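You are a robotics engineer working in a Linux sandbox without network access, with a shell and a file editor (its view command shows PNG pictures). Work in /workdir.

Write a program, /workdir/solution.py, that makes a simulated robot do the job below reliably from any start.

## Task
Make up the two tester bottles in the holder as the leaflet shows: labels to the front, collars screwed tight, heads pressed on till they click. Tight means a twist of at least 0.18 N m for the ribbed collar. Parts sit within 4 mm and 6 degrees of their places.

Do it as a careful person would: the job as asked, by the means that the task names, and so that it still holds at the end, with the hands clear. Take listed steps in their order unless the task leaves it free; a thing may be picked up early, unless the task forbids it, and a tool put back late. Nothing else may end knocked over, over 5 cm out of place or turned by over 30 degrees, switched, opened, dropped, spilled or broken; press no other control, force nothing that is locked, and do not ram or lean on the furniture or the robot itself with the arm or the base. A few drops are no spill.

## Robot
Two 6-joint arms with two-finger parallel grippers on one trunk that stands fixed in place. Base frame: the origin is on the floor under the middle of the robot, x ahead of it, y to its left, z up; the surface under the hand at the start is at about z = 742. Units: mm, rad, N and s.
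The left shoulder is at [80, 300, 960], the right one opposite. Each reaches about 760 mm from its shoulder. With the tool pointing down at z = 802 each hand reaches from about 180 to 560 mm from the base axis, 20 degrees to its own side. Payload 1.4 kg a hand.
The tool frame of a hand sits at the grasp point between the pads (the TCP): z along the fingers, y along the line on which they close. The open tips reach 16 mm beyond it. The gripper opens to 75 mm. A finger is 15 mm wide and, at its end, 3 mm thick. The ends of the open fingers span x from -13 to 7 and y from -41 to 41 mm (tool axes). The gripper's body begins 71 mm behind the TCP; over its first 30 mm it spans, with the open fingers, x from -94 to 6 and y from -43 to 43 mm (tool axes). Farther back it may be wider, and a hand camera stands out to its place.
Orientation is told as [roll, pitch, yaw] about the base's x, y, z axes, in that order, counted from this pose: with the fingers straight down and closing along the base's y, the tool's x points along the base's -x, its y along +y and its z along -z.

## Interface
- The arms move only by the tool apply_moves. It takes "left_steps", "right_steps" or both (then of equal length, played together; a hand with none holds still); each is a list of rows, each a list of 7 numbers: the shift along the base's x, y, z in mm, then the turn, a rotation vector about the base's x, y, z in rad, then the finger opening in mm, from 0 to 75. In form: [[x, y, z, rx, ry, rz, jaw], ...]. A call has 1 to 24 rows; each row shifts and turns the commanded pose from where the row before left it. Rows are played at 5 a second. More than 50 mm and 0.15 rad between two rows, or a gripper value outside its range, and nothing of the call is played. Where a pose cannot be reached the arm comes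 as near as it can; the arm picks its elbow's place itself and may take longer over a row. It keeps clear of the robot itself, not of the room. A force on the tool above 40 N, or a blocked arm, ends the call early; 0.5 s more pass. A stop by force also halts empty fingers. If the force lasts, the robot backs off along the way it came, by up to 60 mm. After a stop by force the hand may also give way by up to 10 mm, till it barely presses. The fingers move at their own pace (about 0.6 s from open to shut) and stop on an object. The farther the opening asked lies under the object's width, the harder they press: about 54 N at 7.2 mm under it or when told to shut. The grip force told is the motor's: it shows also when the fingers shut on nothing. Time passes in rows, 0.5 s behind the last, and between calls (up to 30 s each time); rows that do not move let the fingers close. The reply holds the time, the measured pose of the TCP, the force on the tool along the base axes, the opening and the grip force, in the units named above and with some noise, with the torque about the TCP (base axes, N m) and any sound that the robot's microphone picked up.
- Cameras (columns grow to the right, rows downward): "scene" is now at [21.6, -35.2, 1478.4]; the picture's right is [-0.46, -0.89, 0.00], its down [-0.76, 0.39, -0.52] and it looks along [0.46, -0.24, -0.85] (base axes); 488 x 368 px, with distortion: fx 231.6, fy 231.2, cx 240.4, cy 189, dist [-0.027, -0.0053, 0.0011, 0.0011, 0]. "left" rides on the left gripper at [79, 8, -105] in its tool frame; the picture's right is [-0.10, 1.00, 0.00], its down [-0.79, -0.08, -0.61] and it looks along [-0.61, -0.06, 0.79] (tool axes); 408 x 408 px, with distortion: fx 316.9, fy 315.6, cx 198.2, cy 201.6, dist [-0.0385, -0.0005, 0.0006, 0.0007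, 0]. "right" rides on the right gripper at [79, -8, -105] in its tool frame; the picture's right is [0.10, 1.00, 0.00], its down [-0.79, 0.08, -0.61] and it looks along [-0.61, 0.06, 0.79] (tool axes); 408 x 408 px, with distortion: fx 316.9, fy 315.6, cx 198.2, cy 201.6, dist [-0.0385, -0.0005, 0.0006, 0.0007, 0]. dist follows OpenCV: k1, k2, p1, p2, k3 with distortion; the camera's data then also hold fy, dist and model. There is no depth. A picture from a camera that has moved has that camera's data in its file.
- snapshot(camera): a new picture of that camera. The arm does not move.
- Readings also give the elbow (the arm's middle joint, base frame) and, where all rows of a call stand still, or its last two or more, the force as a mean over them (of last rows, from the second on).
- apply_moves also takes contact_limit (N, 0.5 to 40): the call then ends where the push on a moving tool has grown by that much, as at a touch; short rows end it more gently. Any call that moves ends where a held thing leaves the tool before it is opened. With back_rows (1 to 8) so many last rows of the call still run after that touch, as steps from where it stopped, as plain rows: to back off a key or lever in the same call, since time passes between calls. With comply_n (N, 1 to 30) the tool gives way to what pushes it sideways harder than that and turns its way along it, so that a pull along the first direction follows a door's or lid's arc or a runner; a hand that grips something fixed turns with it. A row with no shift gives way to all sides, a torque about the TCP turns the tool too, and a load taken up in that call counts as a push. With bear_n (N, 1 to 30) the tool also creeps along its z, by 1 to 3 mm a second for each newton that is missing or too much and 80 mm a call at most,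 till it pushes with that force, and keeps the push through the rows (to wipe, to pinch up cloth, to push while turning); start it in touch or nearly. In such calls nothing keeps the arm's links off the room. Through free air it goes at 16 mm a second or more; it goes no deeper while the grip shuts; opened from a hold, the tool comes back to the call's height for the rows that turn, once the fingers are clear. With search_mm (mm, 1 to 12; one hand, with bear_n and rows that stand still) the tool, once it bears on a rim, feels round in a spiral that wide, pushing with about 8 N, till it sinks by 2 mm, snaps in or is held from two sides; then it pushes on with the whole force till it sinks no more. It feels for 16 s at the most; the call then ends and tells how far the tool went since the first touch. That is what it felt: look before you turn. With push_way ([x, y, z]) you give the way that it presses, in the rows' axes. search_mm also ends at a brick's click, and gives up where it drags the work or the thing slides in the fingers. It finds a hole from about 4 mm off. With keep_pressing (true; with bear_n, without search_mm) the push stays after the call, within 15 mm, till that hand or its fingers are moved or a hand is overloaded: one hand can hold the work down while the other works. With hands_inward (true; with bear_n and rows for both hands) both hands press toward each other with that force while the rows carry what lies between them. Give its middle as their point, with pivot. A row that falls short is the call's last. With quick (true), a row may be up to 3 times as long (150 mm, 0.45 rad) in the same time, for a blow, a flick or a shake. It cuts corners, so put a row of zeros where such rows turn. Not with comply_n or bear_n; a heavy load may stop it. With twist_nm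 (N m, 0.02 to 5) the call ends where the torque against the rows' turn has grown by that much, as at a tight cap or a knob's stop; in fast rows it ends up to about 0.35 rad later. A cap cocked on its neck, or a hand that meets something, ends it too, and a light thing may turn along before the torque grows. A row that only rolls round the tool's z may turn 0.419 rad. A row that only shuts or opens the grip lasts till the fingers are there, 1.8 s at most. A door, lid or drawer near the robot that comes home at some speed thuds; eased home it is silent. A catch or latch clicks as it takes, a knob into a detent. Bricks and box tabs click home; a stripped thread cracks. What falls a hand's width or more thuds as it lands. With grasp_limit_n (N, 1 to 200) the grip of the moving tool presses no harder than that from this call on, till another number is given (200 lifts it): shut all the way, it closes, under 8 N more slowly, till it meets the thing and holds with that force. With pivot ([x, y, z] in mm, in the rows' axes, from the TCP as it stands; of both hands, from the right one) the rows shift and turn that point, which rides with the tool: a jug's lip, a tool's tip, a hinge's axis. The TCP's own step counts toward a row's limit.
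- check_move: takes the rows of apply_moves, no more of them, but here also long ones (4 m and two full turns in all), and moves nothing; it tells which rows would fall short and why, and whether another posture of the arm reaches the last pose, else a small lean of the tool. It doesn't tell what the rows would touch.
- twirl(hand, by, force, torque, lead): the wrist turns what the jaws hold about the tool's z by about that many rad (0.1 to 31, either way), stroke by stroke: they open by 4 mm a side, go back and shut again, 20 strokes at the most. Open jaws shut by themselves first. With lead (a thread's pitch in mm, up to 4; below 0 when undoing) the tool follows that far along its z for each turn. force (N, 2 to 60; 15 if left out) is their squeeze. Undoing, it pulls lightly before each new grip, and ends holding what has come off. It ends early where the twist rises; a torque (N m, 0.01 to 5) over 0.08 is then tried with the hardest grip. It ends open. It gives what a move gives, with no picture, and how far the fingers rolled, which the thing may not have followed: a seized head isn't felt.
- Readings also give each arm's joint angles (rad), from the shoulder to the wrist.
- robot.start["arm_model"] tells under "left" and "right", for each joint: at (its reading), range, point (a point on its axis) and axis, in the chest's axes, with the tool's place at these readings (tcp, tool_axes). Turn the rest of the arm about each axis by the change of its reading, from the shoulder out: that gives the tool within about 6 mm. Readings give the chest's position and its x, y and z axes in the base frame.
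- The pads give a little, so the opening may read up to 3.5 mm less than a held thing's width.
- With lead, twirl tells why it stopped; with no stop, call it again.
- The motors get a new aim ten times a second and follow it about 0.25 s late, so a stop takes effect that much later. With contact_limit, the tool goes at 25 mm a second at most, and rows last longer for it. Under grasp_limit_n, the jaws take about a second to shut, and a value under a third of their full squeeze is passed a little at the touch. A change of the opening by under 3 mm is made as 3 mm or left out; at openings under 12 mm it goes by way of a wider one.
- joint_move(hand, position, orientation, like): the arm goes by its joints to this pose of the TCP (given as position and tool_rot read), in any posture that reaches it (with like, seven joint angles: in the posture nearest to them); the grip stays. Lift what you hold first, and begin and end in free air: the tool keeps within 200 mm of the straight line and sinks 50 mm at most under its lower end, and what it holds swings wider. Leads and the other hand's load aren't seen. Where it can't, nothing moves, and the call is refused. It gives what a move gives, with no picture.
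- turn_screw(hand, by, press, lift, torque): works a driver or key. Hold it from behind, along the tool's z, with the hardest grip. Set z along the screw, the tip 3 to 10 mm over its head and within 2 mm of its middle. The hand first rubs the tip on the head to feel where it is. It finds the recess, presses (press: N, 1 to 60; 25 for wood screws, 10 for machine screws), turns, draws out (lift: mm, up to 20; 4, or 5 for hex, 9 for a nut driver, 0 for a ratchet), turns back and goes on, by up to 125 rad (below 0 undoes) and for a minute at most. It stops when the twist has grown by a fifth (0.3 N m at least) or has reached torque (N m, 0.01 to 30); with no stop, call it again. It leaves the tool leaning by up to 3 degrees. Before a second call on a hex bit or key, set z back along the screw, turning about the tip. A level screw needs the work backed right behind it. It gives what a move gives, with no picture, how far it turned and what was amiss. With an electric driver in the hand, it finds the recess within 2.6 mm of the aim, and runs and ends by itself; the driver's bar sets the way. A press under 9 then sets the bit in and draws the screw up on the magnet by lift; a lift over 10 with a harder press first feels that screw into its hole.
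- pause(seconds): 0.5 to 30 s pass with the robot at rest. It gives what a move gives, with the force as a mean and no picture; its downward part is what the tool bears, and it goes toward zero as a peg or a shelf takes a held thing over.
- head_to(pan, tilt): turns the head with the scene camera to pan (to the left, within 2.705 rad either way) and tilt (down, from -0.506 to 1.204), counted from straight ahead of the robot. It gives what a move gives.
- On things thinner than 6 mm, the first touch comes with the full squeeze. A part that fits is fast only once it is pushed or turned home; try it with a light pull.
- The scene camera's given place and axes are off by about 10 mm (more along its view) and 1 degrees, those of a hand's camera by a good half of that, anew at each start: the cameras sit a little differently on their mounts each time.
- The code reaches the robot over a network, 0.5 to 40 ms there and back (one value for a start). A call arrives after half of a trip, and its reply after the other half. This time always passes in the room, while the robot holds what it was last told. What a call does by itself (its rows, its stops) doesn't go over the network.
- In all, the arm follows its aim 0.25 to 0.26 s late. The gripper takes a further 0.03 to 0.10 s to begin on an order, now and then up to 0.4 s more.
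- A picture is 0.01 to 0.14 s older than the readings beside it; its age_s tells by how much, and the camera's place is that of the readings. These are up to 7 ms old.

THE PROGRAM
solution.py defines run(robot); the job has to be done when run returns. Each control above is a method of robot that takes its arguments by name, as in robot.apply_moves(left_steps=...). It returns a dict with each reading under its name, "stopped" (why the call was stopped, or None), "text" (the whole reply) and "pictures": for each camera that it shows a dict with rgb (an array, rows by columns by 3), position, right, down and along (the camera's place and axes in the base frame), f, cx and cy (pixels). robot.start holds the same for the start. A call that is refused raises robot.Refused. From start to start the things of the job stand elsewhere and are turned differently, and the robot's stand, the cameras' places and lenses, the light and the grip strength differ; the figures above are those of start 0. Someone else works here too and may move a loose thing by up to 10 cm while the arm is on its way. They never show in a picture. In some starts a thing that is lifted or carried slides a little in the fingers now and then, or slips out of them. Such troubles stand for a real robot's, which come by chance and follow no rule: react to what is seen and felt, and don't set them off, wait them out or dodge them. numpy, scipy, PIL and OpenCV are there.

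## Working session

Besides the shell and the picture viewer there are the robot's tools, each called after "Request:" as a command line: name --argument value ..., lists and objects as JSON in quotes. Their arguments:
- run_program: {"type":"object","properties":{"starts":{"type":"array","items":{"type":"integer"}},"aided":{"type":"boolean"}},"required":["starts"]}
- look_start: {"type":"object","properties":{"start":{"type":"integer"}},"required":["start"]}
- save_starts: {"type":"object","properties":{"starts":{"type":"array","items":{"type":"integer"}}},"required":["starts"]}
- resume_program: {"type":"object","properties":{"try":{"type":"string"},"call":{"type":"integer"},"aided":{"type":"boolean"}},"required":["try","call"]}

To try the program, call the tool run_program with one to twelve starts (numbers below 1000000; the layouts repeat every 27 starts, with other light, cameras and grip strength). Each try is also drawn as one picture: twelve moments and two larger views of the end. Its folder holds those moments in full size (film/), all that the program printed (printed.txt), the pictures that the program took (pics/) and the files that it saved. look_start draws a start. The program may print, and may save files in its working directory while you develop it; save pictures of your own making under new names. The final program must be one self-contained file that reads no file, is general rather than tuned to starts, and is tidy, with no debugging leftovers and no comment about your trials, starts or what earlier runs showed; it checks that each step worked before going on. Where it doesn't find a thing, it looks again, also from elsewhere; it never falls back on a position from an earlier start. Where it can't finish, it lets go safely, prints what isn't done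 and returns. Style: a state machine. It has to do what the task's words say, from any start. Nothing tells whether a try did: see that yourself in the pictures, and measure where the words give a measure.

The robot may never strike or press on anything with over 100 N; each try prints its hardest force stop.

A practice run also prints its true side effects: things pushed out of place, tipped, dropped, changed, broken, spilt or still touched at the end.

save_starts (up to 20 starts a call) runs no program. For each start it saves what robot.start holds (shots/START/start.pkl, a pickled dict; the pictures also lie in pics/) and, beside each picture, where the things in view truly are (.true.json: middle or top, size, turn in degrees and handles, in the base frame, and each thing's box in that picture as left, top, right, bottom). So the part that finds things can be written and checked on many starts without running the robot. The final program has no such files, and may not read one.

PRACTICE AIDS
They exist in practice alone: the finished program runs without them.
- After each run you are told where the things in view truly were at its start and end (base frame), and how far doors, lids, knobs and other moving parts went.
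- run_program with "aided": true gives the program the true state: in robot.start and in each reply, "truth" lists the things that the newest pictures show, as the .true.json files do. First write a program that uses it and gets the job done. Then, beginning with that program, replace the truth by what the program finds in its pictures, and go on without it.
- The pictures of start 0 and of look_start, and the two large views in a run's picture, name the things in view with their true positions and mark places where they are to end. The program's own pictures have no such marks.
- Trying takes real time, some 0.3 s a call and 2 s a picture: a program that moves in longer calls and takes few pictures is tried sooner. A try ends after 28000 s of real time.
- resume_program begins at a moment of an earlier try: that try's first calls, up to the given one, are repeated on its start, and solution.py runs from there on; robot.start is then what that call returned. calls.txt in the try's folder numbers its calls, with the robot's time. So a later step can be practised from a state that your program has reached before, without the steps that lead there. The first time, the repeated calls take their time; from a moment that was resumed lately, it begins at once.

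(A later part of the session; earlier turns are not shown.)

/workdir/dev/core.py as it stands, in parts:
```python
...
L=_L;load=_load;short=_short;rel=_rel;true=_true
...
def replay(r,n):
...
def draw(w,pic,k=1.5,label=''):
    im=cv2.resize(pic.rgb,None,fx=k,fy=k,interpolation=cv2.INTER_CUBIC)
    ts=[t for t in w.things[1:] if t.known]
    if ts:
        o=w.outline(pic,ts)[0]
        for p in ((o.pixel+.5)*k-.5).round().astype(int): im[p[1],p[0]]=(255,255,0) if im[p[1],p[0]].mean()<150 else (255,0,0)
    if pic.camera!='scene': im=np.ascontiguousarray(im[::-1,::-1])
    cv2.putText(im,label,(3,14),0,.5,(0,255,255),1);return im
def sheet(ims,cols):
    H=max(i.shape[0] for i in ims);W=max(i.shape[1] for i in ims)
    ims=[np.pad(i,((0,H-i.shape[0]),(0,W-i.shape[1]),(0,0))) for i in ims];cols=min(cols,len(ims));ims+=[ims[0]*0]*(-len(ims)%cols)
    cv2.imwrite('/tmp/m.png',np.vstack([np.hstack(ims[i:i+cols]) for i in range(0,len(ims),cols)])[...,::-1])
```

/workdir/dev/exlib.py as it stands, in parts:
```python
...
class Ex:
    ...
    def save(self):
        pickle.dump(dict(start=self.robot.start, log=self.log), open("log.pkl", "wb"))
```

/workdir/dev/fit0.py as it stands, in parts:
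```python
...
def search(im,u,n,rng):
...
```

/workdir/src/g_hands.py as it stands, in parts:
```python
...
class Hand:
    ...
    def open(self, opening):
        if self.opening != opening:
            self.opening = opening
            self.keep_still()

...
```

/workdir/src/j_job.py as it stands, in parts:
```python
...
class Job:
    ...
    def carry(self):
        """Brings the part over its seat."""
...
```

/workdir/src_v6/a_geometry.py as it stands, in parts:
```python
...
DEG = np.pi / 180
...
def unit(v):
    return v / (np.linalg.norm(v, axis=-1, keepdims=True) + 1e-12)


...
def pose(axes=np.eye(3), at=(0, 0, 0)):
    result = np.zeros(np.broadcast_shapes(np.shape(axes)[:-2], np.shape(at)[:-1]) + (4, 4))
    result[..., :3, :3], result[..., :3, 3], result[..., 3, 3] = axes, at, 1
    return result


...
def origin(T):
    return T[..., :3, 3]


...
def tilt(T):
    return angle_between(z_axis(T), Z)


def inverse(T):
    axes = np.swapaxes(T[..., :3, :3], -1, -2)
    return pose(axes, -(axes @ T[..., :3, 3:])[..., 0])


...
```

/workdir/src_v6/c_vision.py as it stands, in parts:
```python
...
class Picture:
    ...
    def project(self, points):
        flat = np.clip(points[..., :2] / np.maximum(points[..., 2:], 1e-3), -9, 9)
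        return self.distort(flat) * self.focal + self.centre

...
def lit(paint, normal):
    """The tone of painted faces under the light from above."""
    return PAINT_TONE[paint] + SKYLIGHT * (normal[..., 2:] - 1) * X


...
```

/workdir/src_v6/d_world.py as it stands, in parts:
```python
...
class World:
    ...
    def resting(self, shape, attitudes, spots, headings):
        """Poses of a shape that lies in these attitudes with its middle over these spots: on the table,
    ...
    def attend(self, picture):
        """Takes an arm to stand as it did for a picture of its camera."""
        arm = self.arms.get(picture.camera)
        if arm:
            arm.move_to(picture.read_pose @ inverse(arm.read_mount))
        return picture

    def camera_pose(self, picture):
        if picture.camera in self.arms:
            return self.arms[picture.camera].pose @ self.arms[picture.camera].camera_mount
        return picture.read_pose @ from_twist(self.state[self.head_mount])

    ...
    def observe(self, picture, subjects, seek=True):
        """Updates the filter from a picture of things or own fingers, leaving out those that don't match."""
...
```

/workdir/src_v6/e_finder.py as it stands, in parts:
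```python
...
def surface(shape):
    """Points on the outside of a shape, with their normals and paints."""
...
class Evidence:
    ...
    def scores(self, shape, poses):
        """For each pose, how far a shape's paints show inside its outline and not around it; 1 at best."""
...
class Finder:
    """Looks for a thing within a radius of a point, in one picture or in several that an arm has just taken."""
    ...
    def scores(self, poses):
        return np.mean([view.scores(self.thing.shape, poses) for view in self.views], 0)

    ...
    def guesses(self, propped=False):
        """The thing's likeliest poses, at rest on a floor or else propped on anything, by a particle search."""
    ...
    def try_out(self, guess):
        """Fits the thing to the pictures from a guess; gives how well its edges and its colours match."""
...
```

```bash
cd /workdir && cat src/e_finder.py src/h_eyes.py
```

```text
# -------------------------------------------------------------------------------------- finding

@functools.cache
def surface(shape):
    """Points on the outside of a shape, with their normals and paints."""
    random, found = np.random.default_rng(0), []
    for way in unit(random.normal(size=(24, 3))):
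        eye = shape.middle + 1000 * way
        rays = unit(random.uniform(shape.corners.min(0), shape.corners.max(0), (120, 3)) - eye)
        depth, paint, normal, _ = cast([(shape, np.eye(4))], eye, rays)
        met = np.isfinite(depth)
        found.append(np.column_stack([eye + rays[met] * depth[met, None], normal[met], paint[met]]))
    rows = random.permutation(np.vstack(found))[:300]
    return rows[:, :3], rows[:, 3:6], rows[:, 6].astype(int)


def misfit(tone, paint, normal):
    return np.sum(((tone - lit(paint, normal)) / PAINT_SPREAD[paint]) ** 2, -1)


class Evidence:
    """What a picture shows beyond the things known so far: for each pixel, the depth of what is known
    and the misfit of colour that a new thing has to beat. White at the back is the leaflet's paper."""
    STRIDE = 3

    def __init__(self, world, picture):
        self.picture, self.camera = picture, world.camera_pose(picture)
        grid = np.stack(np.meshgrid(*(np.arange(1.0, size, self.STRIDE) for size in picture.size)), -1)
        eye, rays = origin(self.camera), picture.rays(grid.reshape(-1, 2)) @ self.camera[:3, :3].T
        depth, paint, normal, _ = cast(world.in_sight(picture.camera), eye, rays)
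        depth = np.minimum(depth, 1e4)
        ahead = np.all(np.abs((eye + rays * depth[:, None])[:, :2] - (430, 0)) < (230, 500), 1)
        known = ahead & (paint != PAINT["other"])
        offsets = sample(picture.tone, grid).reshape(-1, 3) - lit(paint, normal)
        self.tone = picture.tone - np.median(offsets[known] if known.any() else offsets, 0)

        def full(values):
            return cv2.resize(values.reshape(*grid.shape[:2], -1).astype(np.float32), tuple(picture.size),
                              interpolation=cv2.INTER_NEAREST)

        as_known = np.sum(((self.tone - full(lit(paint, normal))) / full(PAINT_SPREAD[paint])) ** 2, -1)
        as_any = np.min([misfit(self.tone, each, 0.7 * Z) for name, each in PAINT.items() if name != "other"], 0)
        paper = (full(paint) == PAINT["other"]) & (misfit(self.tone, PAINT["white"], 0.7 * Z) < 12)
        self.depth, self.rival = full(depth), np.minimum(np.minimum(as_known, as_any + 6), 12) * ~paper

    def rays_to(self, paint):
        row, column = np.nonzero(self.rival - misfit(self.tone, paint, 0.7 * Z) > 2)
        return self.picture.rays(np.column_stack([column, row]).astype(float)) @ self.camera[:3, :3].T

    def scores(self, shape, poses):
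        """For each pose, how far a shape's paints show inside its outline and not around it; 1 at best."""
        points, normals, paints = surface(shape)
        sight, normals = carry(poses, points) - origin(self.camera), normals @ np.swapaxes(poses[:, :3, :3], 1, 2)
        pixels, reach = self.picture.project(sight @ self.camera[:3, :3]), np.linalg.norm(sight, axis=-1)

        def evidence(at, paint, normal, distance):
            column, row = np.moveaxis(np.clip(at.round(), 0, self.picture.size - 1).astype(int), -1, 0)
            shown = self.picture.shows(at, 0) & (distance < self.depth[row, column] + 15)
            return shown * np.tanh((self.rival[row, column] - misfit(self.tone[row, column], paint, normal)) / 3)

        facing = np.maximum(-np.sum(sight * normals, -1), 0) / np.sqrt(np.bincount(paints))[paints]
        inside = np.sum(facing * evidence(pixels, paints, normals, reach).clip(-0.2), 1) / facing.sum(1)
        ways = compass(16)[:, :2]
        outermost = np.take_along_axis(pixels, (pixels @ ways.T).argmax(1)[..., None], 1)
        outermost = np.hstack([outermost, (outermost + np.roll(outermost, 1, 1)) / 2])
        around = outermost + np.vstack([ways, ways]) * (2 + 6 * self.picture.focal[0] / reach.mean(1))[:, None, None]
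        return inside - 1.5 * np.maximum(evidence(around, shape.paint, 0.7 * Z, 0), 0).mean(1)


class Finder:
    """Looks for a thing within a radius of a point, in one picture or in several that an arm has just taken."""
    ROUNDS = ((0.15, 60), (0.15, 40), (0.08, 24), (0.04, 16), (0.02, 12))  # scatter, and how many guesses are kept

    def __init__(self, world, pictures, thing, near, radius):
        self.world, self.pictures, self.thing, self.near, self.radius = world, pictures, thing, near, radius
        self.riders = {rider: inverse(thing.pose) @ rider.pose for rider in world.riders(thing)}
        self.before = world.remember()
        for each in (thing, *self.riders):
            each.known = False
        self.bare = world.remember()
        self.views = [Evidence(world, world.attend(picture)) for picture in pictures]
        world.recall(self.before)

    def scores(self, poses):
        return np.mean([view.scores(self.thing.shape, poses) for view in self.views], 0)

    def allowed(self, spots):
        return (np.linalg.norm(spots - self.near[:2], axis=1) < self.radius) & self.world.on_bench(spots)

    def seeds(self, view, propped):
        """A trial for each pixel of the thing's paint: attitude, x, y, heading, two slopes and a rise."""
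        shape, random, rays = self.thing.shape, self.world.random, view.rays_to(self.thing.shape.paint)
        attitude = random.integers(-1, len(shape.attitudes), len(rays)).clip(0)
        headings, rise = random.uniform(0, 2 * np.pi, len(rays)), propped * random.exponential(15, len(rays))
        core, middle = np.moveaxis(carry(turn(Z, headings) @ shape.attitudes[attitude], [shape.core, shape.middle]), 1, 0)
        drop = origin(self.world.table.pose)[2] + BOARD_TOP / 2 + core[:, 2] + rise - origin(view.camera)[2]
        spots = (origin(view.camera) + rays * (drop / np.minimum(rays[:, 2], -0.01))[:, None] + middle - core)[:, :2]
        return np.column_stack([attitude, spots, headings, propped * random.normal(0, 0.3, spots.shape), rise])[self.allowed(spots)]

    def poses_of(self, trials):
        shape = self.thing.shape
        cores = self.world.resting(shape, shape.attitudes[trials[:, 0].astype(int)], trials[:, 1:3], trials[:, 3]) @ shift(shape.core)
        return stepped(cores, np.insert(trials[:, 4:], [2] * 3, 0, axis=1)) @ shift(-shape.core)

    def guesses(self, propped=False):
        """The thing's likeliest poses, at rest on a floor or else propped on anything, by a particle search."""
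        shape, random = self.thing.shape, self.world.random
        trials = np.vstack([self.seeds(view, propped) for view in self.views])
        if not len(trials):
            return []
        size = np.ptp(shape.corners, axis=0)[:2].min()
        _, cell, crowd = np.unique((trials[:, 1:3] / size).round(), axis=0, return_inverse=True, return_counts=True)
        chance = 1 / np.sqrt(crowd[cell.ravel()])
        trials = random.choice(trials, 1000 + 600 * len(shape.attitudes) + 2000 * propped, p=chance / chance.sum())
        scales = np.array([0, size, size, 2.5, propped, propped, size * propped])
        for scatter, kept in np.repeat(self.ROUNDS, 1 + propped, 0):
            trials = trials + random.normal(size=trials.shape) * scatter * scales
            poses = self.poses_of(trials)
            scores, best = self.scores(poses) - ~self.allowed(trials[:, 1:3]), []
            left = np.where(scores > scores.max() - 0.25 - 4 * scatter, scores, -np.inf)
            while len(best) < kept and np.isfinite(left.max()):
                best.append(left.argmax())
                apart = trials - trials[best[-1]]
                spins = shape.round and abs(z_axis(poses[best[-1]])[2]) > 0.8
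                alike = ((np.abs(wrap(apart[:, 3])) < 0.6) | spins) & (apart[:, 0] == 0)
                left[alike & (np.linalg.norm(apart[:, 1:3], axis=1) < 0.7 * size)] = -np.inf
            trials = np.repeat(trials[best], 40, 0)
        return [poses[index] for index in best if scores[index] > 0.2]

    def hints(self):
        """Up to two places where the thing's colours seem to show."""
        spots = [carry(guess, self.thing.shape.middle) for guess in self.guesses()]
        return spots[:1] + [spot for spot in spots if np.linalg.norm(spot - spots[0]) > 100][:1]

    def try_out(self, guess):
        """Fits the thing to the pictures from a guess; gives how well its edges and its colours match."""
        world, thing = self.world, self.thing
        close = self.pictures[0].camera != "scene" and thing not in world.floor_heights
        world.recall(self.bare)
        world.set_down(thing, guess, 6 if close else 30)
        matches = [world.observe(world.attend(picture), [thing], seek=close)[thing] for picture in self.pictures]
        due = sum(match.due for match in matches)
        return Match(due, sum(match.due * match.share for match in matches) / max(due, 1)), self.scores(thing.pose[None])[0]

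    def find(self):
        """Enters the thing in the world where it matches best, if it does anywhere. What stood on it goes along."""
        world, thing, results = self.world, self.thing, []
        for propped in (False, True)[:len(self.pictures)]:
            for guess in self.guesses(propped):
                match, score = self.try_out(guess)
                if match.sure and score > (0.25 if self.pictures[0].camera == "scene" else 0.42) and not world.is_sunk(thing):
                    unlikely = 0.25 * (propped or min(tilt(guess), 1)) / len(self.pictures) + 0.05 * propped
                    results.append((match.share + score - unlikely, world.remember()))
        world.recall(max(results, key=lambda result: result[0])[1] if results else self.before)
        for rider, place in self.riders.items() if results else ():
            world.put(rider, thing.pose @ place, spread((0.2, 0.2, 2), (1, 1, 0.3)), thing)
        return bool(results)
# -------------------------------------------------------------------------------------- looking

class Eyes:
    """Takes pictures, keeps the world up to date with them, and searches for what is missing."""

    def __init__(self, robot, planner, hands):
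        self.robot, self.planner, self.world, self.hands = robot, planner, planner.world, hands
        self.picture = None

    def snapshot(self, camera):
        self.picture = Picture(camera, self.robot.snapshot(camera=camera)["pictures"][camera])
        return self.world.attend(self.picture)

    def look(self, camera):
        """Updates all known things from a new picture and tells how each matched."""
        known = [thing for thing in self.world.things if thing.known and thing is not self.world.table]
        matches = collections.defaultdict(Match, self.world.observe(self.snapshot(camera), known))
        for bottle in self.world.bottles:
            if matches[bottle].share > 0.4 and self.label_is_behind(bottle):
                self.world.put(bottle, bottle.pose @ turn(Z, np.pi), spread(0, 0), beside=bottle, hand=bottle.hand)
        return matches

    def label_is_behind(self, bottle):
        """Whether the latest picture shows a bottle's label on the side that is taken for its back."""
        picture, camera = self.picture, self.world.camera_pose(self.picture)
        facing = unit(carry(inverse(bottle.pose), origin(camera)) - 80 * Z)[0]
        patch = carry(bottle.pose, [(19.5 * np.sign(facing), y, z) for y in (-10, 0, 10) for z in range(60, 111, 5)])
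        sight, pixels = patch - origin(camera), picture.project(carry(inverse(camera), patch))
        depth = cast(self.world.in_sight(picture.camera, [bottle]), origin(camera), unit(sight), shrink=-4)[0]
        shown = picture.shows(pixels) & (depth > np.linalg.norm(sight, axis=1))
        if abs(facing) < 0.3 or shown.sum() < 9:
            return False
        dye = sample(picture.tone, pixels[shown, None])[:, 0, 1] / PAINT_TONE[bottle.shape.paint, 1]
        return np.mean(dye > 0.55 if facing < 0 else np.abs(dye) < 0.3) > 0.8

    def track(self, thing, camera, slack, frame):
        """Looks at a thing that may have shifted by the slack; tells how it matched."""
        world = self.world
        match = self.look(camera)[thing]
        if match.due >= 10 and match.share < 0.78:
            memory = world.remember()
            world.loosen(thing, slack, frame)
            shifted = world.observe(self.picture, [thing])[thing]
            if shifted.good and shifted.share > match.share + 0.08 and shifted.due > 0.7 * match.due:
                return shifted
            world.recall(memory)
        return match

    def glance(self, camera):
        """Looks, and searches anew for whatever stands loose and does not match any more."""
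        matches = self.look(camera)
        for thing, match in matches.items():
            if match.due >= 40 and match.share < 0.5 and self.world.stands_loose(thing):
                self.find(thing, origin(thing.pose), 140)
        return matches

    def heading_holds(self, thing):
        """Tries a thing at all headings in the latest picture, and turns it if clearly more of its edges show at another."""
        world, trials = self.world, []
        before, front = world.remember(), thing.pose[:3, 0]
        for angle in range(0, 360, 20):
            world.put(thing, thing.pose @ turn(Z, angle * DEG), spread((0, 0, 8), (1, 1, 0)), thing, thing.hand)
            match = world.observe(self.picture, [thing])[thing]
            holds = angle_between(thing.pose[:3, 0], front) < 12 * DEG
            trials.append((match.due * (match.share - 0.5) + 5 * holds, holds, world.remember()))
            world.recall(before)
        _, holds, memory = max(trials, key=lambda trial: trial[0])
        world.recall(before if holds else memory)
        return holds

    def confirm(self, thing, at, frame, beside):
        """Tries whether the latest picture shows a thing at about this pose, and enters it there if so."""
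        memory = self.world.remember()
        self.world.put(thing, at, spread((3, 3, 10), (2, 2, 4)), beside, frame=frame)
        match = self.world.observe(self.picture, [thing])[thing]
        if match.due < 30 or match.share < 0.65:
            self.world.recall(memory)
        return thing.known

    def find(self, thing, near, radius):
        """Looks for a thing in the latest picture."""
        return Finder(self.world, [self.picture], thing, near, radius).find()

    def hints(self, thing, near, radius):
        """Where a thing seems to be in the latest picture."""
        return Finder(self.world, [self.picture], thing, near, radius).hints()

    def examine(self, arm, thing, spot):
        """Looks for a thing at a spot from three sides, which tells how it lies."""
        azimuth = arm.bearing(spot) + self.world.random.normal(0, 0.15)
        pictures = [self.picture for aside, dip in ((-45, 35), (45, 35), (0, 60))
                    if self.go_and_look(arm, spot + 10 * Z, azimuth + aside * DEG, 250, dip * DEG)]
        return bool(pictures) and Finder(self.world, pictures, thing, spot, 120).find()

    def go_and_look(self, arm, points, azimuth=None, distance=280, dip=45 * DEG, behind=()):
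        """Brings a hand's camera to see some points; gives the matches, none if there is no such view."""
        hand, points = self.hands[arm], np.atleast_2d(points)
        azimuth = arm.bearing(points.mean(0)) if azimuth is None else azimuth
        tool = self.planner.viewpoint(arm, points, azimuth, distance, hand.margin() + 10, dip, behind)
        if tool is None:
            return collections.defaultdict(Match)
        hand.travel(tool)
        hand.open(WIDE_OPEN)
        return self.look(arm.name)

    def set_camera(self, arm):
        """Finds how a hand's camera sits on its mount from the outline of the fingers."""
        for opening in (35, WIDE_OPEN):
            self.hands[arm].open(opening)
            self.world.observe(self.snapshot(arm.name), [arm])
```

```bash
cd /workdir && python3 - <<'P'
import glob,re
from PIL import Image
fs=sorted(glob.glob('runs/042_start9120/pics/*.png'),key=lambda f:int(re.search(r'/(\d+)_',f[15:])[1]))
sel=[f for f in fs if 457<=int(re.search(r'/(\d+)_',f[15:])[1])<=503]
print([f.split('/')[-1] for f in sel])
W=Image.new('RGB',(408*4,408*3))
for i,f in enumerate([s for s in sel][:2]+sel[2:6]+sel[10:16]):
    W.paste(Image.open(f).resize((408,408)),(408*(i%4),408*(i//4)))
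W.save('/tmp/m.png')
P
```

```text
['492_left.png', '493_scene.png', '495_left.png', '500_scene.png', '502_right.png']
```

View /tmp/m.png

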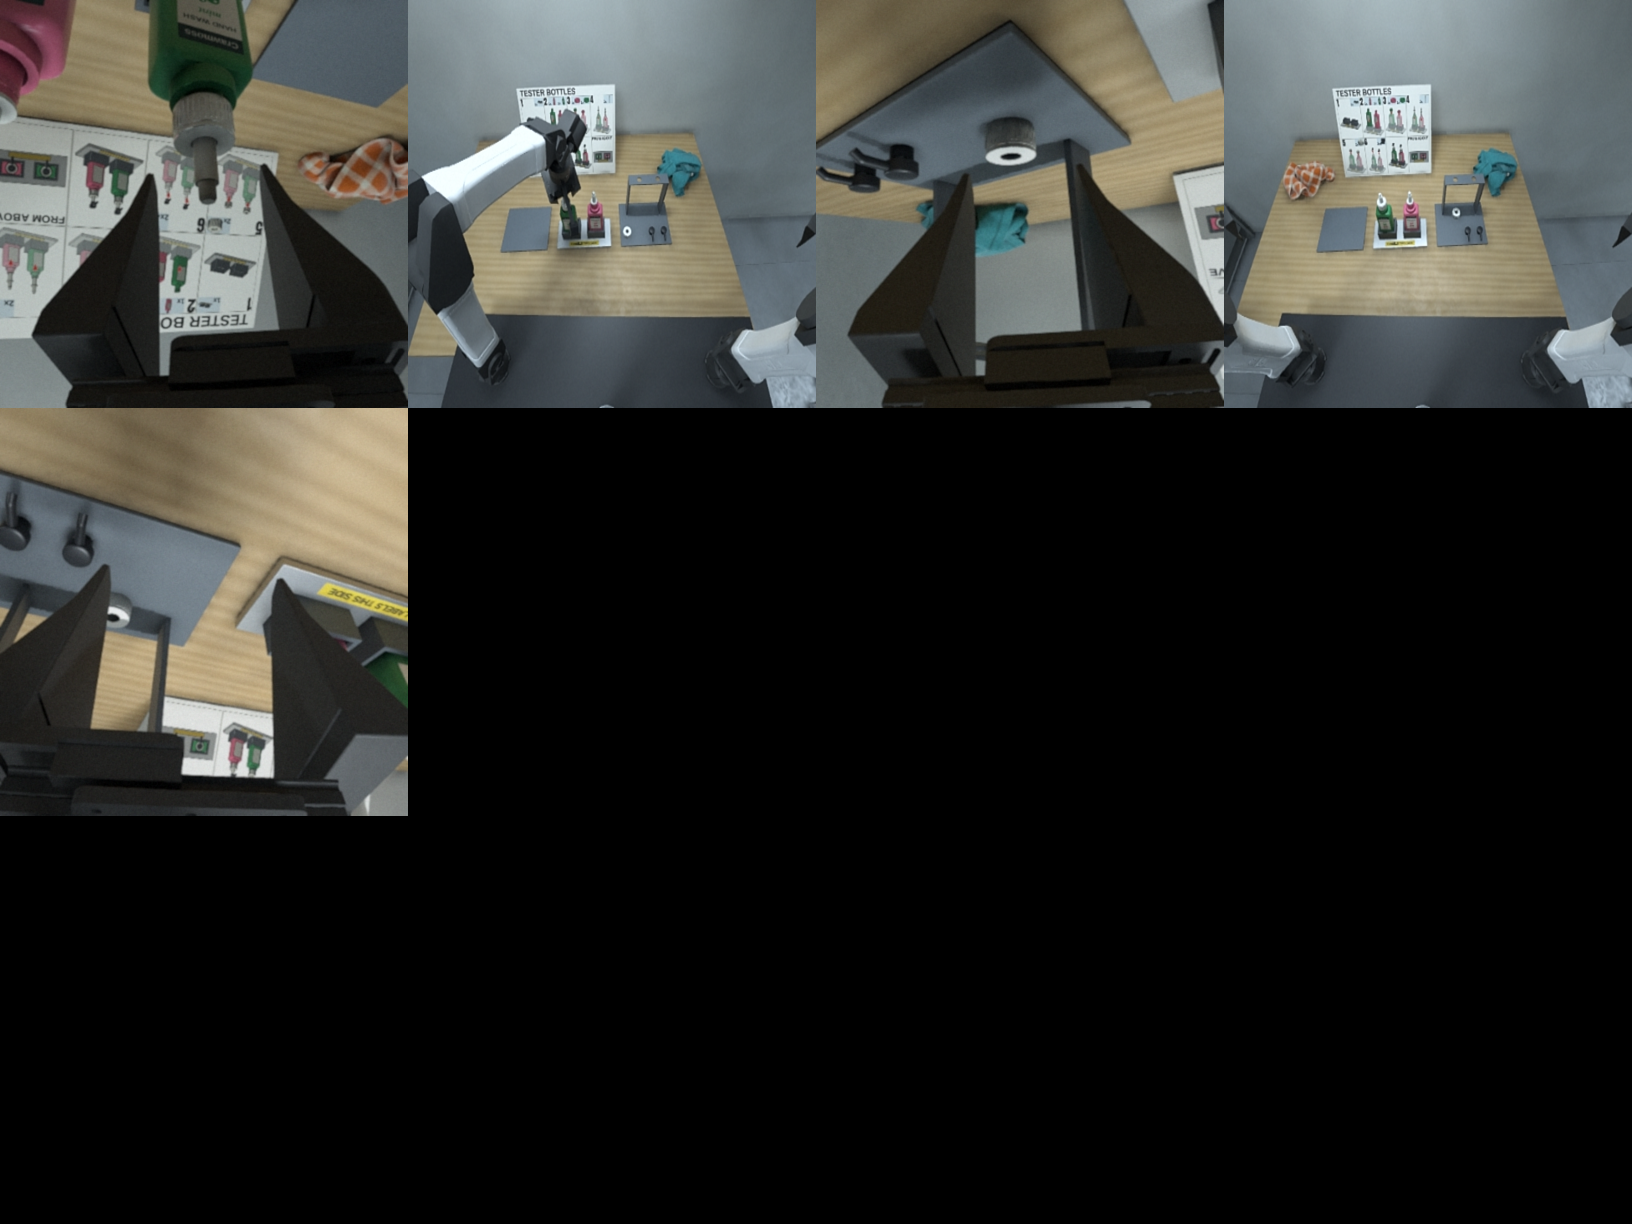

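```bash
cd /workdir && cat dev/core.py | head -80; cat dev/z_dev.py; ls dev; ls runs/042_start9120/st | tail -42 | tr '\n' ' '
```

```text
import glob,os
os.environ.setdefault('OMP_NUM_THREADS','1');os.environ.setdefault('OPENBLAS_NUM_THREADS','1')
for _f in sorted(glob.glob('/workdir/src/[a-y]_*.py'))+['/workdir/dev/z_dev.py']: exec(compile(open(_f).read(),_f,'exec'))
np.set_printoptions(suppress=True,linewidth=200,precision=2)
L=_L;load=_load;short=_short;rel=_rel;true=_true
def rundir(r): return sorted(glob.glob(f'/workdir/runs/{r}*' if '_' not in r else f'/workdir/runs/{r.split("_")[0]}_start{r.split("_")[1]}'))[0]
def replay(r,n):
    d=rundir(r);job=_load(f'{d}/st/p{int(n):03d}.job',None);_L['job']=job
    cam,data,_L['truth']=pickle.load(open(f'{d}/st/p{int(n):03d}.pkl','rb'));data['rgb']=cv2.imdecode(data['rgb'],1)
    pic=Picture(cam,data);pic.rgb=data['rgb'];arm=job.world.arms.get(cam)
    for t,c in zip(job.world.bottles,COLOURS): t.shape=bottle_shape(c)
    for t,c in zip(job.world.rings,COLOURS): t.shape=ring_shape(c)
    if arm: arm.move_to(pic.read_pose@inverse(arm.read_mount))
    job.eyes.picture=pic
    return job,pic
def draw(w,pic,k=1.5,label=''):
    im=cv2.resize(pic.rgb,None,fx=k,fy=k,interpolation=cv2.INTER_CUBIC)
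    ts=[t for t in w.things[1:] if t.known]
    if ts:
        o=w.outline(pic,ts)[0]
        for p in ((o.pixel+.5)*k-.5).round().astype(int): im[p[1],p[0]]=(255,255,0) if im[p[1],p[0]].mean()<150 else (255,0,0)
    if pic.camera!='scene': im=np.ascontiguousarray(im[::-1,::-1])
    cv2.putText(im,label,(3,14),0,.5,(0,255,255),1);return im
def sheet(ims,cols):
    H=max(i.shape[0] for i in ims);W=max(i.shape[1] for i in ims)
    ims=[np.pad(i,((0,H-i.shape[0]),(0,W-i.shape[1]),(0,0))) for i in ims];cols=min(cols,len(ims));ims+=[ims[0]*0]*(-len(ims)%cols)
    cv2.imwrite('/tmp/m.png',np.vstack([np.hstack(ims[i:i+cols]) for i in range(0,len(ims),cols)])[...,::-1])

# ---- development harness
import pickle, os, time, io, traceback, sys
np.set_printoptions(suppress=True, linewidth=220, precision=1)
_G = globals()
_L = dict(calls=0, pics=0, job=None, f=None, truth={}, clock=0)
def log(*a):
    print(*a, file=_L['f'], flush=True)
def _short(t):
    w = _L['job'].world
    n = ''.join(x[:2] for x in t.name.split())
    for g in (w.pumps, w.collars, w.heads):
        if t in g: n += str(g.index(t))
    return n
def _statics():
    d = {k: v for k, v in _G.items() if isinstance(v, (Shape, Hold, type)) and not k.startswith('_')}
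    d.update({f'State.{s.name}': s for s in State})
    return d
def _dump(job, path):
    ids = {id(v): k for k, v in _statics().items()}; ids[id(job.robot)] = 'robot'
    class P(pickle.Pickler):
        def persistent_id(self, o):
            return 'none' if isinstance(o, Picture) else ids.get(id(o))
    with open(path, 'wb') as f: P(f).dump(job)
def _load(path, robot):
    d = _statics(); d['robot'] = robot; d['none'] = None
    class U(pickle.Unpickler):
        def persistent_load(self, k): return _G[k + 'S'][0] if k.endswith('_HOLD') else d[k]
    job = U(open(path, 'rb')).load(); w = job.world
    if not hasattr(w, 'floor_heights'): w.floor_heights = {w.holder: PLATE_TOP, w.bottle_board: BOARD_TOP, w.pump_board: BOARD_TOP}
    job.planner.arms = list(w.arms.values())
    if not hasattr(job, 'fallback'): job.fallback = State.CHOOSE
    for i, s in enumerate(job.steps): s.holds = (BOTTLE_HOLDS, RING_HOLDS, PUMP_HOLDS, COLLAR_HOLDS, HEAD_HOLDS)[i // 2]
    return job
class _Robot:
    def __init__(s, r): s._r = r; s.start = r.start; s.Refused = r.Refused
    def __getattr__(s, n):
        def call(**kw):
            _L['calls'] += 1
            r = getattr(s._r, n)(**kw)
            if n == 'snapshot':
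                _L['pics'] += 1; _L['truth'] = r.get('truth') or []
                job = _L['job']; d = dict(r['pictures'][kw['camera']]); d['rgb'] = cv2.imencode('.png', np.asarray(d['rgb']))[1]
                pickle.dump((kw['camera'], d, _L['truth']), open(f"st/p{_L['pics']:03d}.pkl", 'wb')); _dump(job, f"st/p{_L['pics']:03d}.job")
            elif n == 'apply_moves':
                h = 'left' if 'left_steps' in kw else 'right'; R = np.array(kw[h + '_steps'])
                o = {k: v for k, v in kw.items() if not k.endswith('steps')}
                extra = {k: v for k, v in r.items() if not k.startswith(('left_', 'right_', 'left joints', 'right joints', 'chest', 'head', 'text', 'pictures', 'clock', 'truth', 'stop'))}
                log(f"   c{_L['calls']} t{r['clock']:.0f} {h[0]} n{len(R)} d{R[:, :3].sum(0)} r{R[:, 3:6].sum(0) / DEG} j{R[-1, 6]:.0f} {o or ''} -> {np.array(r[h + '_position'])} F{np.array(r[h + '_contact_force'])} M{r[h + '_moment']} g{r[h + '_finger_gap']}/{r[h + '_finger_force']} {(r['stopped'] or '')[:70]} {extra or ''}{_yaw(r)}")
            elif n != 'head_to':
                log(f"   c{_L['calls']} {n} {kw}", {k: v for k, v in r.items() if not k.startswith(('chest', 'head', 'text', 'pictures', 'truth')) and not any(x in k for x in ('elbow', 'joint', 'rot'))})
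            return r
        return call
_NM = {'holder': 'bottle holder', 'green ring': 'green neck ring', 'pink ring': 'pink neck ring', 'collar': 'ribbed collar', 'head': 'pump head'}
def _true(t):
    c = carry(t.pose, t.shape.middle)
    T = [x for x in _L['truth'] if x['name'] == _NM.get(t.name, t.name)]
    return min(T, key=lambda x: np.linalg.norm(c - x['centre'])) if T else None
def _yaw(r):
    job = _L['job']
    if job.state is not State.TIGHTEN or not r.get('truth'): return ''
    _L['truth'] = r['truth']; a, b = _true(job.step.part), _true(job.step.base)
    return f" Y{(b['yaw'] - a['yaw']) % 360:.0f}" if a and b else ''
def _rel(job):
    st = job.step
    if not st or not st.part.known: return ''
    p = st.part; o = ''
    r = to_twist(inverse(st.goal) @ p.pose)
    if np.linalg.norm(r[3:5]) < 30: o += f" seat{r[3:]} ax{z_axis(inverse(st.goal) @ p.pose)[:2] / DEG}" + ('' if p.shape.round else f" yaw{r[2] / DEG:.1f}") + f" btilt{tilt(st.base.pose) / DEG:.1f}"
    if p.hand: o += f" inhand{carry(p.local, st.hold.height * Z)} a{z_axis(p.local)[:2] / DEG}"
    for t in (p, st.base):
        x = _true(t)
        if x: o += f" T{carry(t.pose, t.shape.middle) - x['centre']}" + (f"/{x.get('tilt')}" if x.get('tilt') else '')
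    return o
def _wrap(cls, name, after):
    f = getattr(cls, name)
    def g(self, *a, **k):
        r = f(self, *a, **k); after(self, r, *a, **k); return r
    setattr(cls, name, g)
def _after_obs(w, m, pic, subjects, seek=True, **k):
    if seek and _L['f'] and sys._getframe(2).f_code.co_name not in ('try_out', 'heading_holds', '<listcomp>'): log(f"  p{_L['pics']} {pic.camera[0]} " + ' '.join(f"{_short(k)}{v.due}:{v.share * 100:.0f}" for k, v in m.items() if v.due) + _rel(_L['job']))
_wrap(World, 'observe', _after_obs)
_wrap(Finder, 'hints', lambda s, r: _L['f'] and log('  hints', *r, (lambda x: x and (x['centre'], x.get('yaw'), x.get('tilt')))(_true(s.thing)) or ''))
_wrap(Finder, 'find', lambda s, r: _L['f'] and (t := s.thing) and log(f"  find {_short(t)} {r} {origin(t.pose)} h{heading(t.pose) / DEG:.0f} t{tilt(t.pose) / DEG:.0f}", (lambda x: x and (x['centre'], x.get('yaw'), x.get('tilt')))(_true(t)) or ''))
_adv = Job.advance
class _Stop(BaseException): pass
def _advance(job):
    i = next((i for i, s in enumerate(job.steps) if s is job.step), -1)
    log(f"== {job.state.name} step{i} {job.step.part.name if job.step else ''} call{_L['calls']} cpu{time.process_time():.0f}")
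    _dump(job, f"st/c{_L['calls']}_{job.state.name}.job")
    if STOP and STOP(job, i): raise _Stop
    _adv(job)
Job.advance = _advance
Trouble.__init__ = lambda s, *a: (Exception.__init__(s, *a), _L['f'] and 'torque grew' not in a[0] and log('!! Trouble', a[0][:110]), None)[2]
def run(robot):
    os.makedirs('st', exist_ok=True); _L['f'] = open('log.txt', 'w'); robot = _Robot(robot)
    if RESUME:
        job = _load(RESUME, robot); _L['calls'] = int(os.path.basename(RESUME)[1:].split('_')[0])
    else: job = Job(robot)
    _L['job'] = job
    try:
        if EXPERIMENT: EXPERIMENT(job)
        else: job.run()
    except _Stop: pass
    except Exception: log(traceback.format_exc()); print(traceback.format_exc()[-400:])
    log(f"end calls{_L['calls']} pics{_L['pics']} cpu{time.process_time():.0f}")
STOP = RESUME = EXPERIMENT = None
_wrap(Hand, 'play', lambda h, r, *a, **k: _L['f'] and h.lag() > 2 and log('      lag', origin(h.aim) - origin(h.arm.read_pose), (joints_for(h.arm.side, h.aim) - h.arm.joints) * 1000))
ba0.py
bulk.py
core.py
dr.py
e1.py
e10.py
e11.py
e12.py
e13.py
e14.py
e15.py
e16.py
e2.py
e3.py
e4.py
e5.py
e6.py
e7.py
e8.py
e9.py
exlib.py
fb.py
fdbg.py
fe.py
fin.py
fing.py
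fit0.py
fitshape.py
fr.py
fs1.py
fs2.py
g.json
hy.py
kerr.py
kin.py
lastfind.py
mont.py
moved.py
ortho.py
ov.py
sb.py
show0.py
sl.py
t10.py
t11.py
t12.py
t13.py
t14.py
t15.py
t16.py
t17.py
t18.py
t19.py
t2.py
t20.py
t21.py
t22.py
t23.py
t24.py
t3.py
t4.py
t5.py
t6.py
t7.py
t8.py
t9.py
t_ik.py
tr.py
truecam.py
x_body.py
ys.py
ys10.py
ys11.py
ys12.py
ys2.py
ys3.py
ys4.py
ys5.py
ys6.py
ys7.py
ys8.py
ys9.py
z_dev.py
zoom.py
p380.job p380.pkl p381.job p381.pkl p382.job p382.pkl p383.job p383.pkl p384.job p384.pkl p385.job p385.pkl p386.job p386.pkl p387.job p387.pkl p388.job p388.pkl p389.job p389.pkl p390.job p390.pkl p391.job p391.pkl p392.job p392.pkl p393.job p393.pkl p394.job p394.pkl p395.job p395.pkl p396.job p396.pkl p397.job p397.pkl p398.job p398.pkl p399.job p399.pkl p400.job p400.pkl 
```

```bash
cd /workdir && cat dev/fdbg.py; echo ------; cat dev/fr.py; echo -----; cat dev/fe.py | head -40; grep -n "PAINT" src/b_shapes.py | head -20; sed -n 1,45p src/b_shapes.py
```

```text
from core import *
def fdbg(w,pic,t,near,radius):
    F=Finder(w,pic); before=w.remember(); t.known=False; F.explain(); o=[]
    for g in F.guesses(t.shape,near,radius):
        s0=F.scores(t.shape,g[None])[0]
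        m,s=F.try_out(t,g)
        o.append(f"{origin(t.pose)[:2].round()}h{heading(t.pose)/DEG:.0f}t{tilt(t.pose)/DEG:.0f} {m.due}:{m.share:.2f} s{s0:.2f}/{s:.2f}")
        w.recall(before)
    w.recall(before)
    print('   ',short(t),' | '.join(o[:4])); return F
------
from core import *
import pickle
for run in ('007_start9','007_start6','007_start14'):
  st,log=pickle.load(open(f'../runs/{run}/log.pkl','rb'))
  for h,s in (('left',1),('right',-1)):
    C=link_frames(s,np.array([l[1][h] for l in log]))[-1];tag=np.array([l[0] for l in log])
    R=np.array([pose(Rotation.from_euler("xyz", l[2][h + "_tool_rot"]).as_matrix(), l[2][h + "_position"]) @ POINTING_DOWN for l in log])
    k=np.array([1000]*3+[1]*3)
    E=step_between(R,C)*k;dR=step_between(R[:-1],R[1:])*k;dC=step_between(C[:-1],C[1:])*k
    J=np.array([np.delete(l[2][h+'_joint angles'],2) for l in log])*1000
    if run=='007_start6' and s==-1:
        for i in range(1,44): print(tag[i][0],round(log[i][2]['clock']-log[i-1][2]['clock'],1),dC[i-1].round(1) if tag[i]=='small' else '',dR[i-1].round(1) if tag[i]!='big' else '','E',E[i].round(1))
    print(run,h,E.mean(0),E.std(0))
-----
import pickle,sys,numpy as np
R=pickle.load(open(sys.argv[1],'rb'))
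for kind in ('ri','co','he'):
    P=[r for r in R if kind in r[2] and 'neg' not in r[2]]; Ng=[r for r in R if r[2]=='neg'+kind]
    best=[max([(c[3]+c[4],c[3],c[4]) for c in r[5] if c[0]],default=(0,0,0)) for r in P]; b=np.array(best)
    wrong=sorted([(round(c[3],2),round(c[4],2),c[2],round(c[1]*57),r[0],r[1]) for r in P+Ng for c in r[5] if not c[0] and c[2]>=30 and c[4]>.3],reverse=True)
    neg=sorted([(round(c[3],2),round(c[4],2),c[2],round(c[1]*57),r[0],r[1]) for r in Ng for c in r[5] if c[2]>=30],reverse=True)
    print(kind,len(P),'no right guess',(b[:,0]==0).sum(),'share pct',np.percentile(b[b[:,0]>0,1],[0,5,20,50]).round(2),'score',np.percentile(b[b[:,0]>0,2],[0,5,20,50]).round(2))
    f=lambda w:' '.join(f"{a:.2f}/{b:.2f}/{c}/t{d}@{e[4:]}p{g}" for a,b,c,d,e,g in w)
    print('  wrong',f(wrong[:6])); print('  neg',f(neg[:5]))
    mg=[max([c[3]+c[4]-.25*min(c[1],1) for c in r[5] if c[0]])-max([c[3]+c[4]-.25*min(c[1],1) for c in r[5] if not c[0] and c[2]>=30],default=0) for r in P if any(c[0] for c in r[5])]
    print('  margin',np.sort(mg)[:5].round(2))
4:PAINTS = {
18:PAINT = {name: index for index, name in enumerate(PAINTS)}
19:PAINT_TONE, PAINT_SPREAD = np.moveaxis(np.array(list(PAINTS.values())), 1, 0)
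151:        self.solids, self.paint = solids, PAINT[solids[0].paint]
# -------------------------------------------------------------------------------------- shapes

# Tone of each paint against the wooden top, and its spread: log brightness, green, warmth.
PAINTS = {
    "other": ((0.5, -0.04, -0.17), (0.55, 0.08, 0.12)),
    "wood": ((0.0, 0.0, 0.0), (0.13, 0.02, 0.03)),
    "board": ((-0.25, -0.06, -0.25), (0.18, 0.02, 0.04)),
    "plate": ((0.15, -0.05, -0.22), (0.2, 0.02, 0.05)),
    "pocket": ((-0.27, -0.05, -0.23), (0.25, 0.02, 0.05)),
    "yellow": ((-0.03, 0.25, 0.22), (0.2, 0.09, 0.11)),
    "green": ((-0.25, 0.47, -0.32), (0.27, 0.13, 0.08)),
    "pink": ((0.03, -0.46, 0.01), (0.27, 0.12, 0.06)),
    "white": ((0.5, -0.05, -0.18), (0.28, 0.025, 0.04)),
    "label": ((0.55, -0.04, -0.16), (0.28, 0.06, 0.05)),
    "band": ((-0.2, -0.04, -0.2), (0.3, 0.12, 0.07)),
    "black": ((-0.7, -0.05, -0.18), (0.3, 0.025, 0.05)),
}
PAINT = {name: index for index, name in enumerate(PAINTS)}
PAINT_TONE, PAINT_SPREAD = np.moveaxis(np.array(list(PAINTS.values())), 1, 0)
SKYLIGHT = 0.55
CORNERS = np.array(list(itertools.product((-1, 1), repeat=3)), float)


def ray_span(planes, eye, rays):
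    """Where rays enter and leave a convex body, and through which planes."""
    rate = rays @ planes[:, :3].T + 1e-12
    reach = -(planes[:, :3] @ eye + planes[:, 3]) / rate
    enter, leave = np.where(rate < 0, reach, -np.inf), np.where(rate > 0, reach, np.inf)
    return enter.max(1), leave.min(1), enter.argmax(1), leave.argmin(1)


@dataclass
class Solid:
    """A convex body, perhaps with a convex bore. An edge row is point, tangent, rounding, length."""
    paint: str
    corners: np.ndarray
    planes: np.ndarray
    edges: np.ndarray
    bore: np.ndarray = None

    def placed(self, T):
        def moved(planes):
            return None if planes is None else planes @ inverse(T)
        edges = np.hstack([carry(T, self.edges[:, :3]), self.edges[:, 3:6] @ T[:3, :3].T, self.edges[:, 6:]])
        return Solid(self.paint, carry(T, self.corners), moved(self.planes), edges, moved(self.bore))
```

```bash
cd /workdir && grep -n -A8 "^COLLAR\b\|^COLLAR =" src/b_shapes.py | head -20; grep -n -A6 "^def lit" src/*.py; cat > dev/t25.py <<'P'
from core import *
import sys
r=sys.argv[1];ns=[int(a) for a in sys.argv[2:]]
ps=[replay(r,n)[1] for n in ns[:-1]]
job,p=replay(r,ns[-1]);ps.append(p);w=job.world;t=job.step.part
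w.attend(p); w.observe(p,[x for x in w.things if x.known and x is not w.table])
T=[x for x in L['truth'] if x['name']=='ribbed collar' and x['centre'][2]<800][0];near=np.array(T['centre'])+[0,14,0]
F=Finder(w,ps,t,near,120);ims=[]
g0=w.resting(t.shape,t.shape.attitudes[[0]],near[None,:2],np.zeros(1))[0]
for g in [g0]+F.guesses()[:4]:
    s0=[v.scores(t.shape,g[None])[0] for v in F.views]
    m,s=F.try_out(g)
    print(origin(g),round(tilt(g)/DEG),np.array(s0),'->',origin(t.pose),round(tilt(t.pose)/DEG),m,round(s,2),np.array([v.scores(t.shape,t.pose[None])[0] for v in F.views]))
    if g is g0:
        for p,v in zip(ps,F.views):
            w.attend(p);c=p.project(carry(inverse(w.camera_pose(p)),carry(t.pose,t.shape.middle)))
            im=draw(w,p,4)[::-1,::-1];x,y=(c*4).astype(int);ims.append(np.ascontiguousarray(im[max(y-200,0):y+200,max(x-200,0):x+200][::-1,::-1]))
            pts,nm,pa=surface(t.shape);s_=carry(t.pose,pts)-origin(v.camera);nm=nm@t.pose[:3,:3].T;f=-(unit(s_)*nm).sum(1)>.3
            px=p.project(s_@v.camera[:3,:3]).round().astype(int)
            for nme,k in (('side',f&(abs(nm[:,2])<.3)),('top',f&(nm[:,2]>.7))):
                print('   ',nme,k.sum(),np.median(v.tone[px[k,1],px[k,0]],0),lit(pa[k],nm[k]).mean(0))
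sheet(ims,3)
P
cd dev && python3 t25.py 042_9120 186 187 188
```

```text
190:COLLAR = Shape([barrel("white", 0, 18, 16, bore=13, rims=(True, False)),
191-                barrel("white", 18, 20, 16, bore=6.3, rims=(False, True))],
192-               [beads(11 * out + 5 * Z, 11 * out + 15 * Z, 5) for out in compass(8)], [Z, X, -Z])
193-HEAD = Shape([barrel("black", 0, 11, 8.3, rims=(True, False)), barrel("black", 11, 21, 12, rims=(True, False)),
194-              barrel("black", 21, 22, 12, 11.2, rims=(False, True)),
195-              pipe("black", (-11.5, 0, 16.5), (-30.5, 0, 16.5), 3.5, ()),
196-              pipe("black", (-30, 0, 16.6), (-36.3, 0, 12.6), 3.4, (False, True))],
197-             [[(0, 0, 8, 8), (0, 0, 13, 12)], beads((-14, 0, 16.5), (-35, 0, 14), 4)],
198-             [Z, (0.24, 1, 0), (0.24, -1, 0), -Z, (0.34, 0, 1)])
src/c_vision.py:65:def lit(paint, normal):
src/c_vision.py-66-    """The tone of painted faces under the light from above."""
src/c_vision.py-67-    return PAINT_TONE[paint] + SKYLIGHT * (normal[..., 2:] - 1) * X
src/c_vision.py-68-
src/c_vision.py-69-
src/c_vision.py-70-class Outline:
src/c_vision.py-71-    """The edge points that some bodies should show in a picture, and the contrast due across each."""
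[ 503.  -123.   747.6] 0 [0.18 0.27 0.3 ] -> [ 504.82 -122.36  747.57] 0 Match(due=279, share=0.8347788422968244) 0.32 [0.26 0.33 0.35]
    side 90 [-0.52 -0.05 -0.21] [-0.05 -0.05 -0.18]
    top 54 [ 0.02 -0.05 -0.19] [ 0.5  -0.05 -0.18]
    side 101 [-0.4  -0.05 -0.21] [-0.05 -0.05 -0.18]
    top 54 [ 0.14 -0.05 -0.19] [ 0.5  -0.05 -0.18]
    side 96 [-0.43 -0.05 -0.21] [-0.05 -0.05 -0.18]
    top 54 [ 0.11 -0.05 -0.19] [ 0.5  -0.05 -0.18]
[ 499.86 -110.5   763.6 ] 90 [0.44 0.4  0.58] -> [ 506.53 -108.05  755.62] 85 Match(due=216, share=0.5886715461325052) 0.29 [0.2  0.34 0.32]
[ 510.15 -122.07  747.6 ] 0 [0.41 0.44 0.48] -> [ 505.52 -122.17  747.67] 0 Match(due=280, share=0.8409938648137957) 0.37 [0.32 0.39 0.39]
[ 507.9  -111.91  763.6 ] 90 [0.41 0.4  0.46] -> [ 495.73 -115.04  764.26] 87 Match(due=288, share=0.5152664437643713) 0.28 [0.16 0.29 0.39]
[ 515.35 -128.52  763.6 ] 90 [0.43 0.41 0.42] -> [ 500.22 -128.06  761.84] 94 Match(due=240, share=0.567997153219046) 0.27 [0.36 0.13 0.31]
```

View /tmp/m.png

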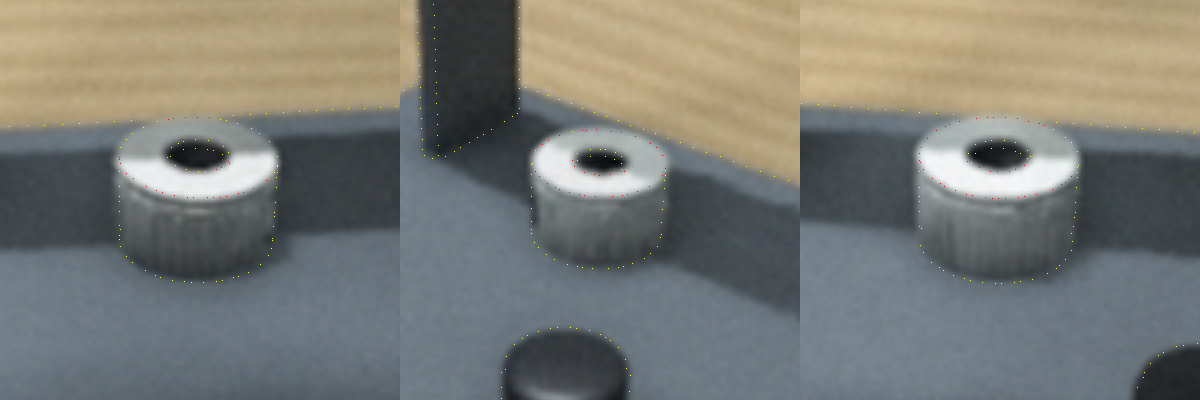

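```bash
cd /workdir && cat dev/fb.py | head -50; ls -la /tmp/*.pkl 2>/dev/null | tail; grep -n -A22 "^class Match" src/*.py; cat dev/lastfind.py; nproc
```

```text
# finder benchmark on hand pictures: records all candidates with correctness
from core import *
import re,sys,time
from multiprocessing import Pool
def cands(w,pic,t,near,radius):
    F=Finder(w,pic); before=w.remember(); t.known=False; F.explain(); o=[]
    for g in F.guesses(t.shape,near,radius):
        m,s=F.try_out(t,g)
        o.append((t.pose,tilt(g),m.due,m.share,s)); w.recall(before)
    w.recall(before); return o
def one(r):
    d=rundir(r); st=None; ns=[]; out=[]; first=False
    for l in open(d+'/log.txt'):
        if l.startswith('!!'): break
        m=re.match(r'== (\w+) step(\d+)',l)
        if m: st=m[1]; first=True; step=int(m[2])
        m=re.match(r'  p(\d+) [lr] ',l)
        if m and (st=='INSPECT' or st=='PICK' and first and step in(2,6,8)): ns.append(int(m[1]))
        if m: first=False
    for n in ns:
        job,pic=replay(r,n); w=job.world
        w.observe(pic,[t for t in w.things[1:] if t.known]); kinds=set()
        for t in (w.collars+w.heads)*3:
            if not t.known and n>=12: Finder(w,pic).find(t,origin(w.pump_board.pose),130)
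        M=w.observe(pic,[t for t in w.things[1:] if t.known])
        for t in w.rings+w.collars+w.heads:
            x=true(t) if t.known else None
            if not x or not all(u.known for u in w.things if u.shape is t.shape) or t.hand or M[t].due<55 or not w.stands_loose(t) or M[t].share<.5: continue
            T=t.pose; C=cands(w,pic,t,origin(T),220); mid=carry(T,t.shape.middle)
            ok=lambda P: np.linalg.norm(carry(P,t.shape.middle)-mid)<5 and angle_between(z_axis(P),z_axis(T))<.45
            out.append((r,n,short(t),M[t].due,M[t].share,[(ok(c[0]),*c[1:]) for c in C]))
            if t.name not in kinds and t not in w.rings:
                kinds.add(t.name); g=w.rings[0]; keep=g.shape; g.shape=t.shape
                out.append((r,n,'neg'+t.name[:2],0,0,[(False,*c[1:]) for c in cands(w,pic,g,origin(T),220)])); g.shape=keep
    return out
if __name__=='__main__':
    rs=[f'025_{s}' for s in (5,7,8,10,12,15,16,17,18,23)]+[f'027_{s}' for s in (2,9,11,13,20,21,24,3)]
    t=time.time(); R=sum(Pool(2).map(one,rs,1),[]); pickle.dump(R,open(sys.argv[1],'wb')); print(len(R),time.time()-t)
-rw-r--r-- 1 agent agent  51106 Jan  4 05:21 /tmp/fb0.pkl
-rw-r--r-- 1 agent agent 181370 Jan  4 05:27 /tmp/fb1.pkl
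-rw-r--r-- 1 agent agent 190392 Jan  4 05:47 /tmp/fb2.pkl
src/d_world.py:117:class Match:
src/d_world.py-118-    """How many edge points of a thing were due in a picture, and what share of them was there."""
src/d_world.py-119-    due: int = 0
src/d_world.py-120-    share: float = 0.0
src/d_world.py-121-
src/d_world.py-122-    @property
src/d_world.py-123-    def sure(self):
src/d_world.py-124-        return self.due >= 15 and self.share >= 0.66
src/d_world.py-125-
src/d_world.py-126-    @property
src/d_world.py-127-    def good(self):
src/d_world.py-128-        return self.due >= 10 and self.share >= 0.55
src/d_world.py-129-
src/d_world.py-130-    @property
src/d_world.py-131-    def bad(self):
src/d_world.py-132-        return self.due >= 10 and self.share < 0.4
src/d_world.py-133-
src/d_world.py-134-
src/d_world.py-135-class World:
src/d_world.py-136-    """Kalman filter over the errors of arms and cameras and the poses of the things."""
src/d_world.py-137-
src/d_world.py-138-    def __init__(self, start):
src/d_world.py-139-        self.state, self.covariance = np.zeros(0), np.zeros((0, 0))
from core import *
import re
def findpics(r,pat):
    n=0
    for l in open(rundir(r)+'/log.txt'):
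        m=re.match(r'  p(\d+)',l)
        if m: n=int(m[1])
        if re.match('  find '+pat,l): yield n
def after(r,n):
    job,pic=replay(r,n); w2=load(f'{rundir(r)}/st/p{n+1:03d}.job',None).world; w2.attend(pic); return draw(w2,pic,1.0,f'{r} {n}')
if __name__=='__main__':
    sheet([after(a.split(':')[0],n) for a in sys.argv[1:] for n in findpics(*a.split(':'))],3)
2
```

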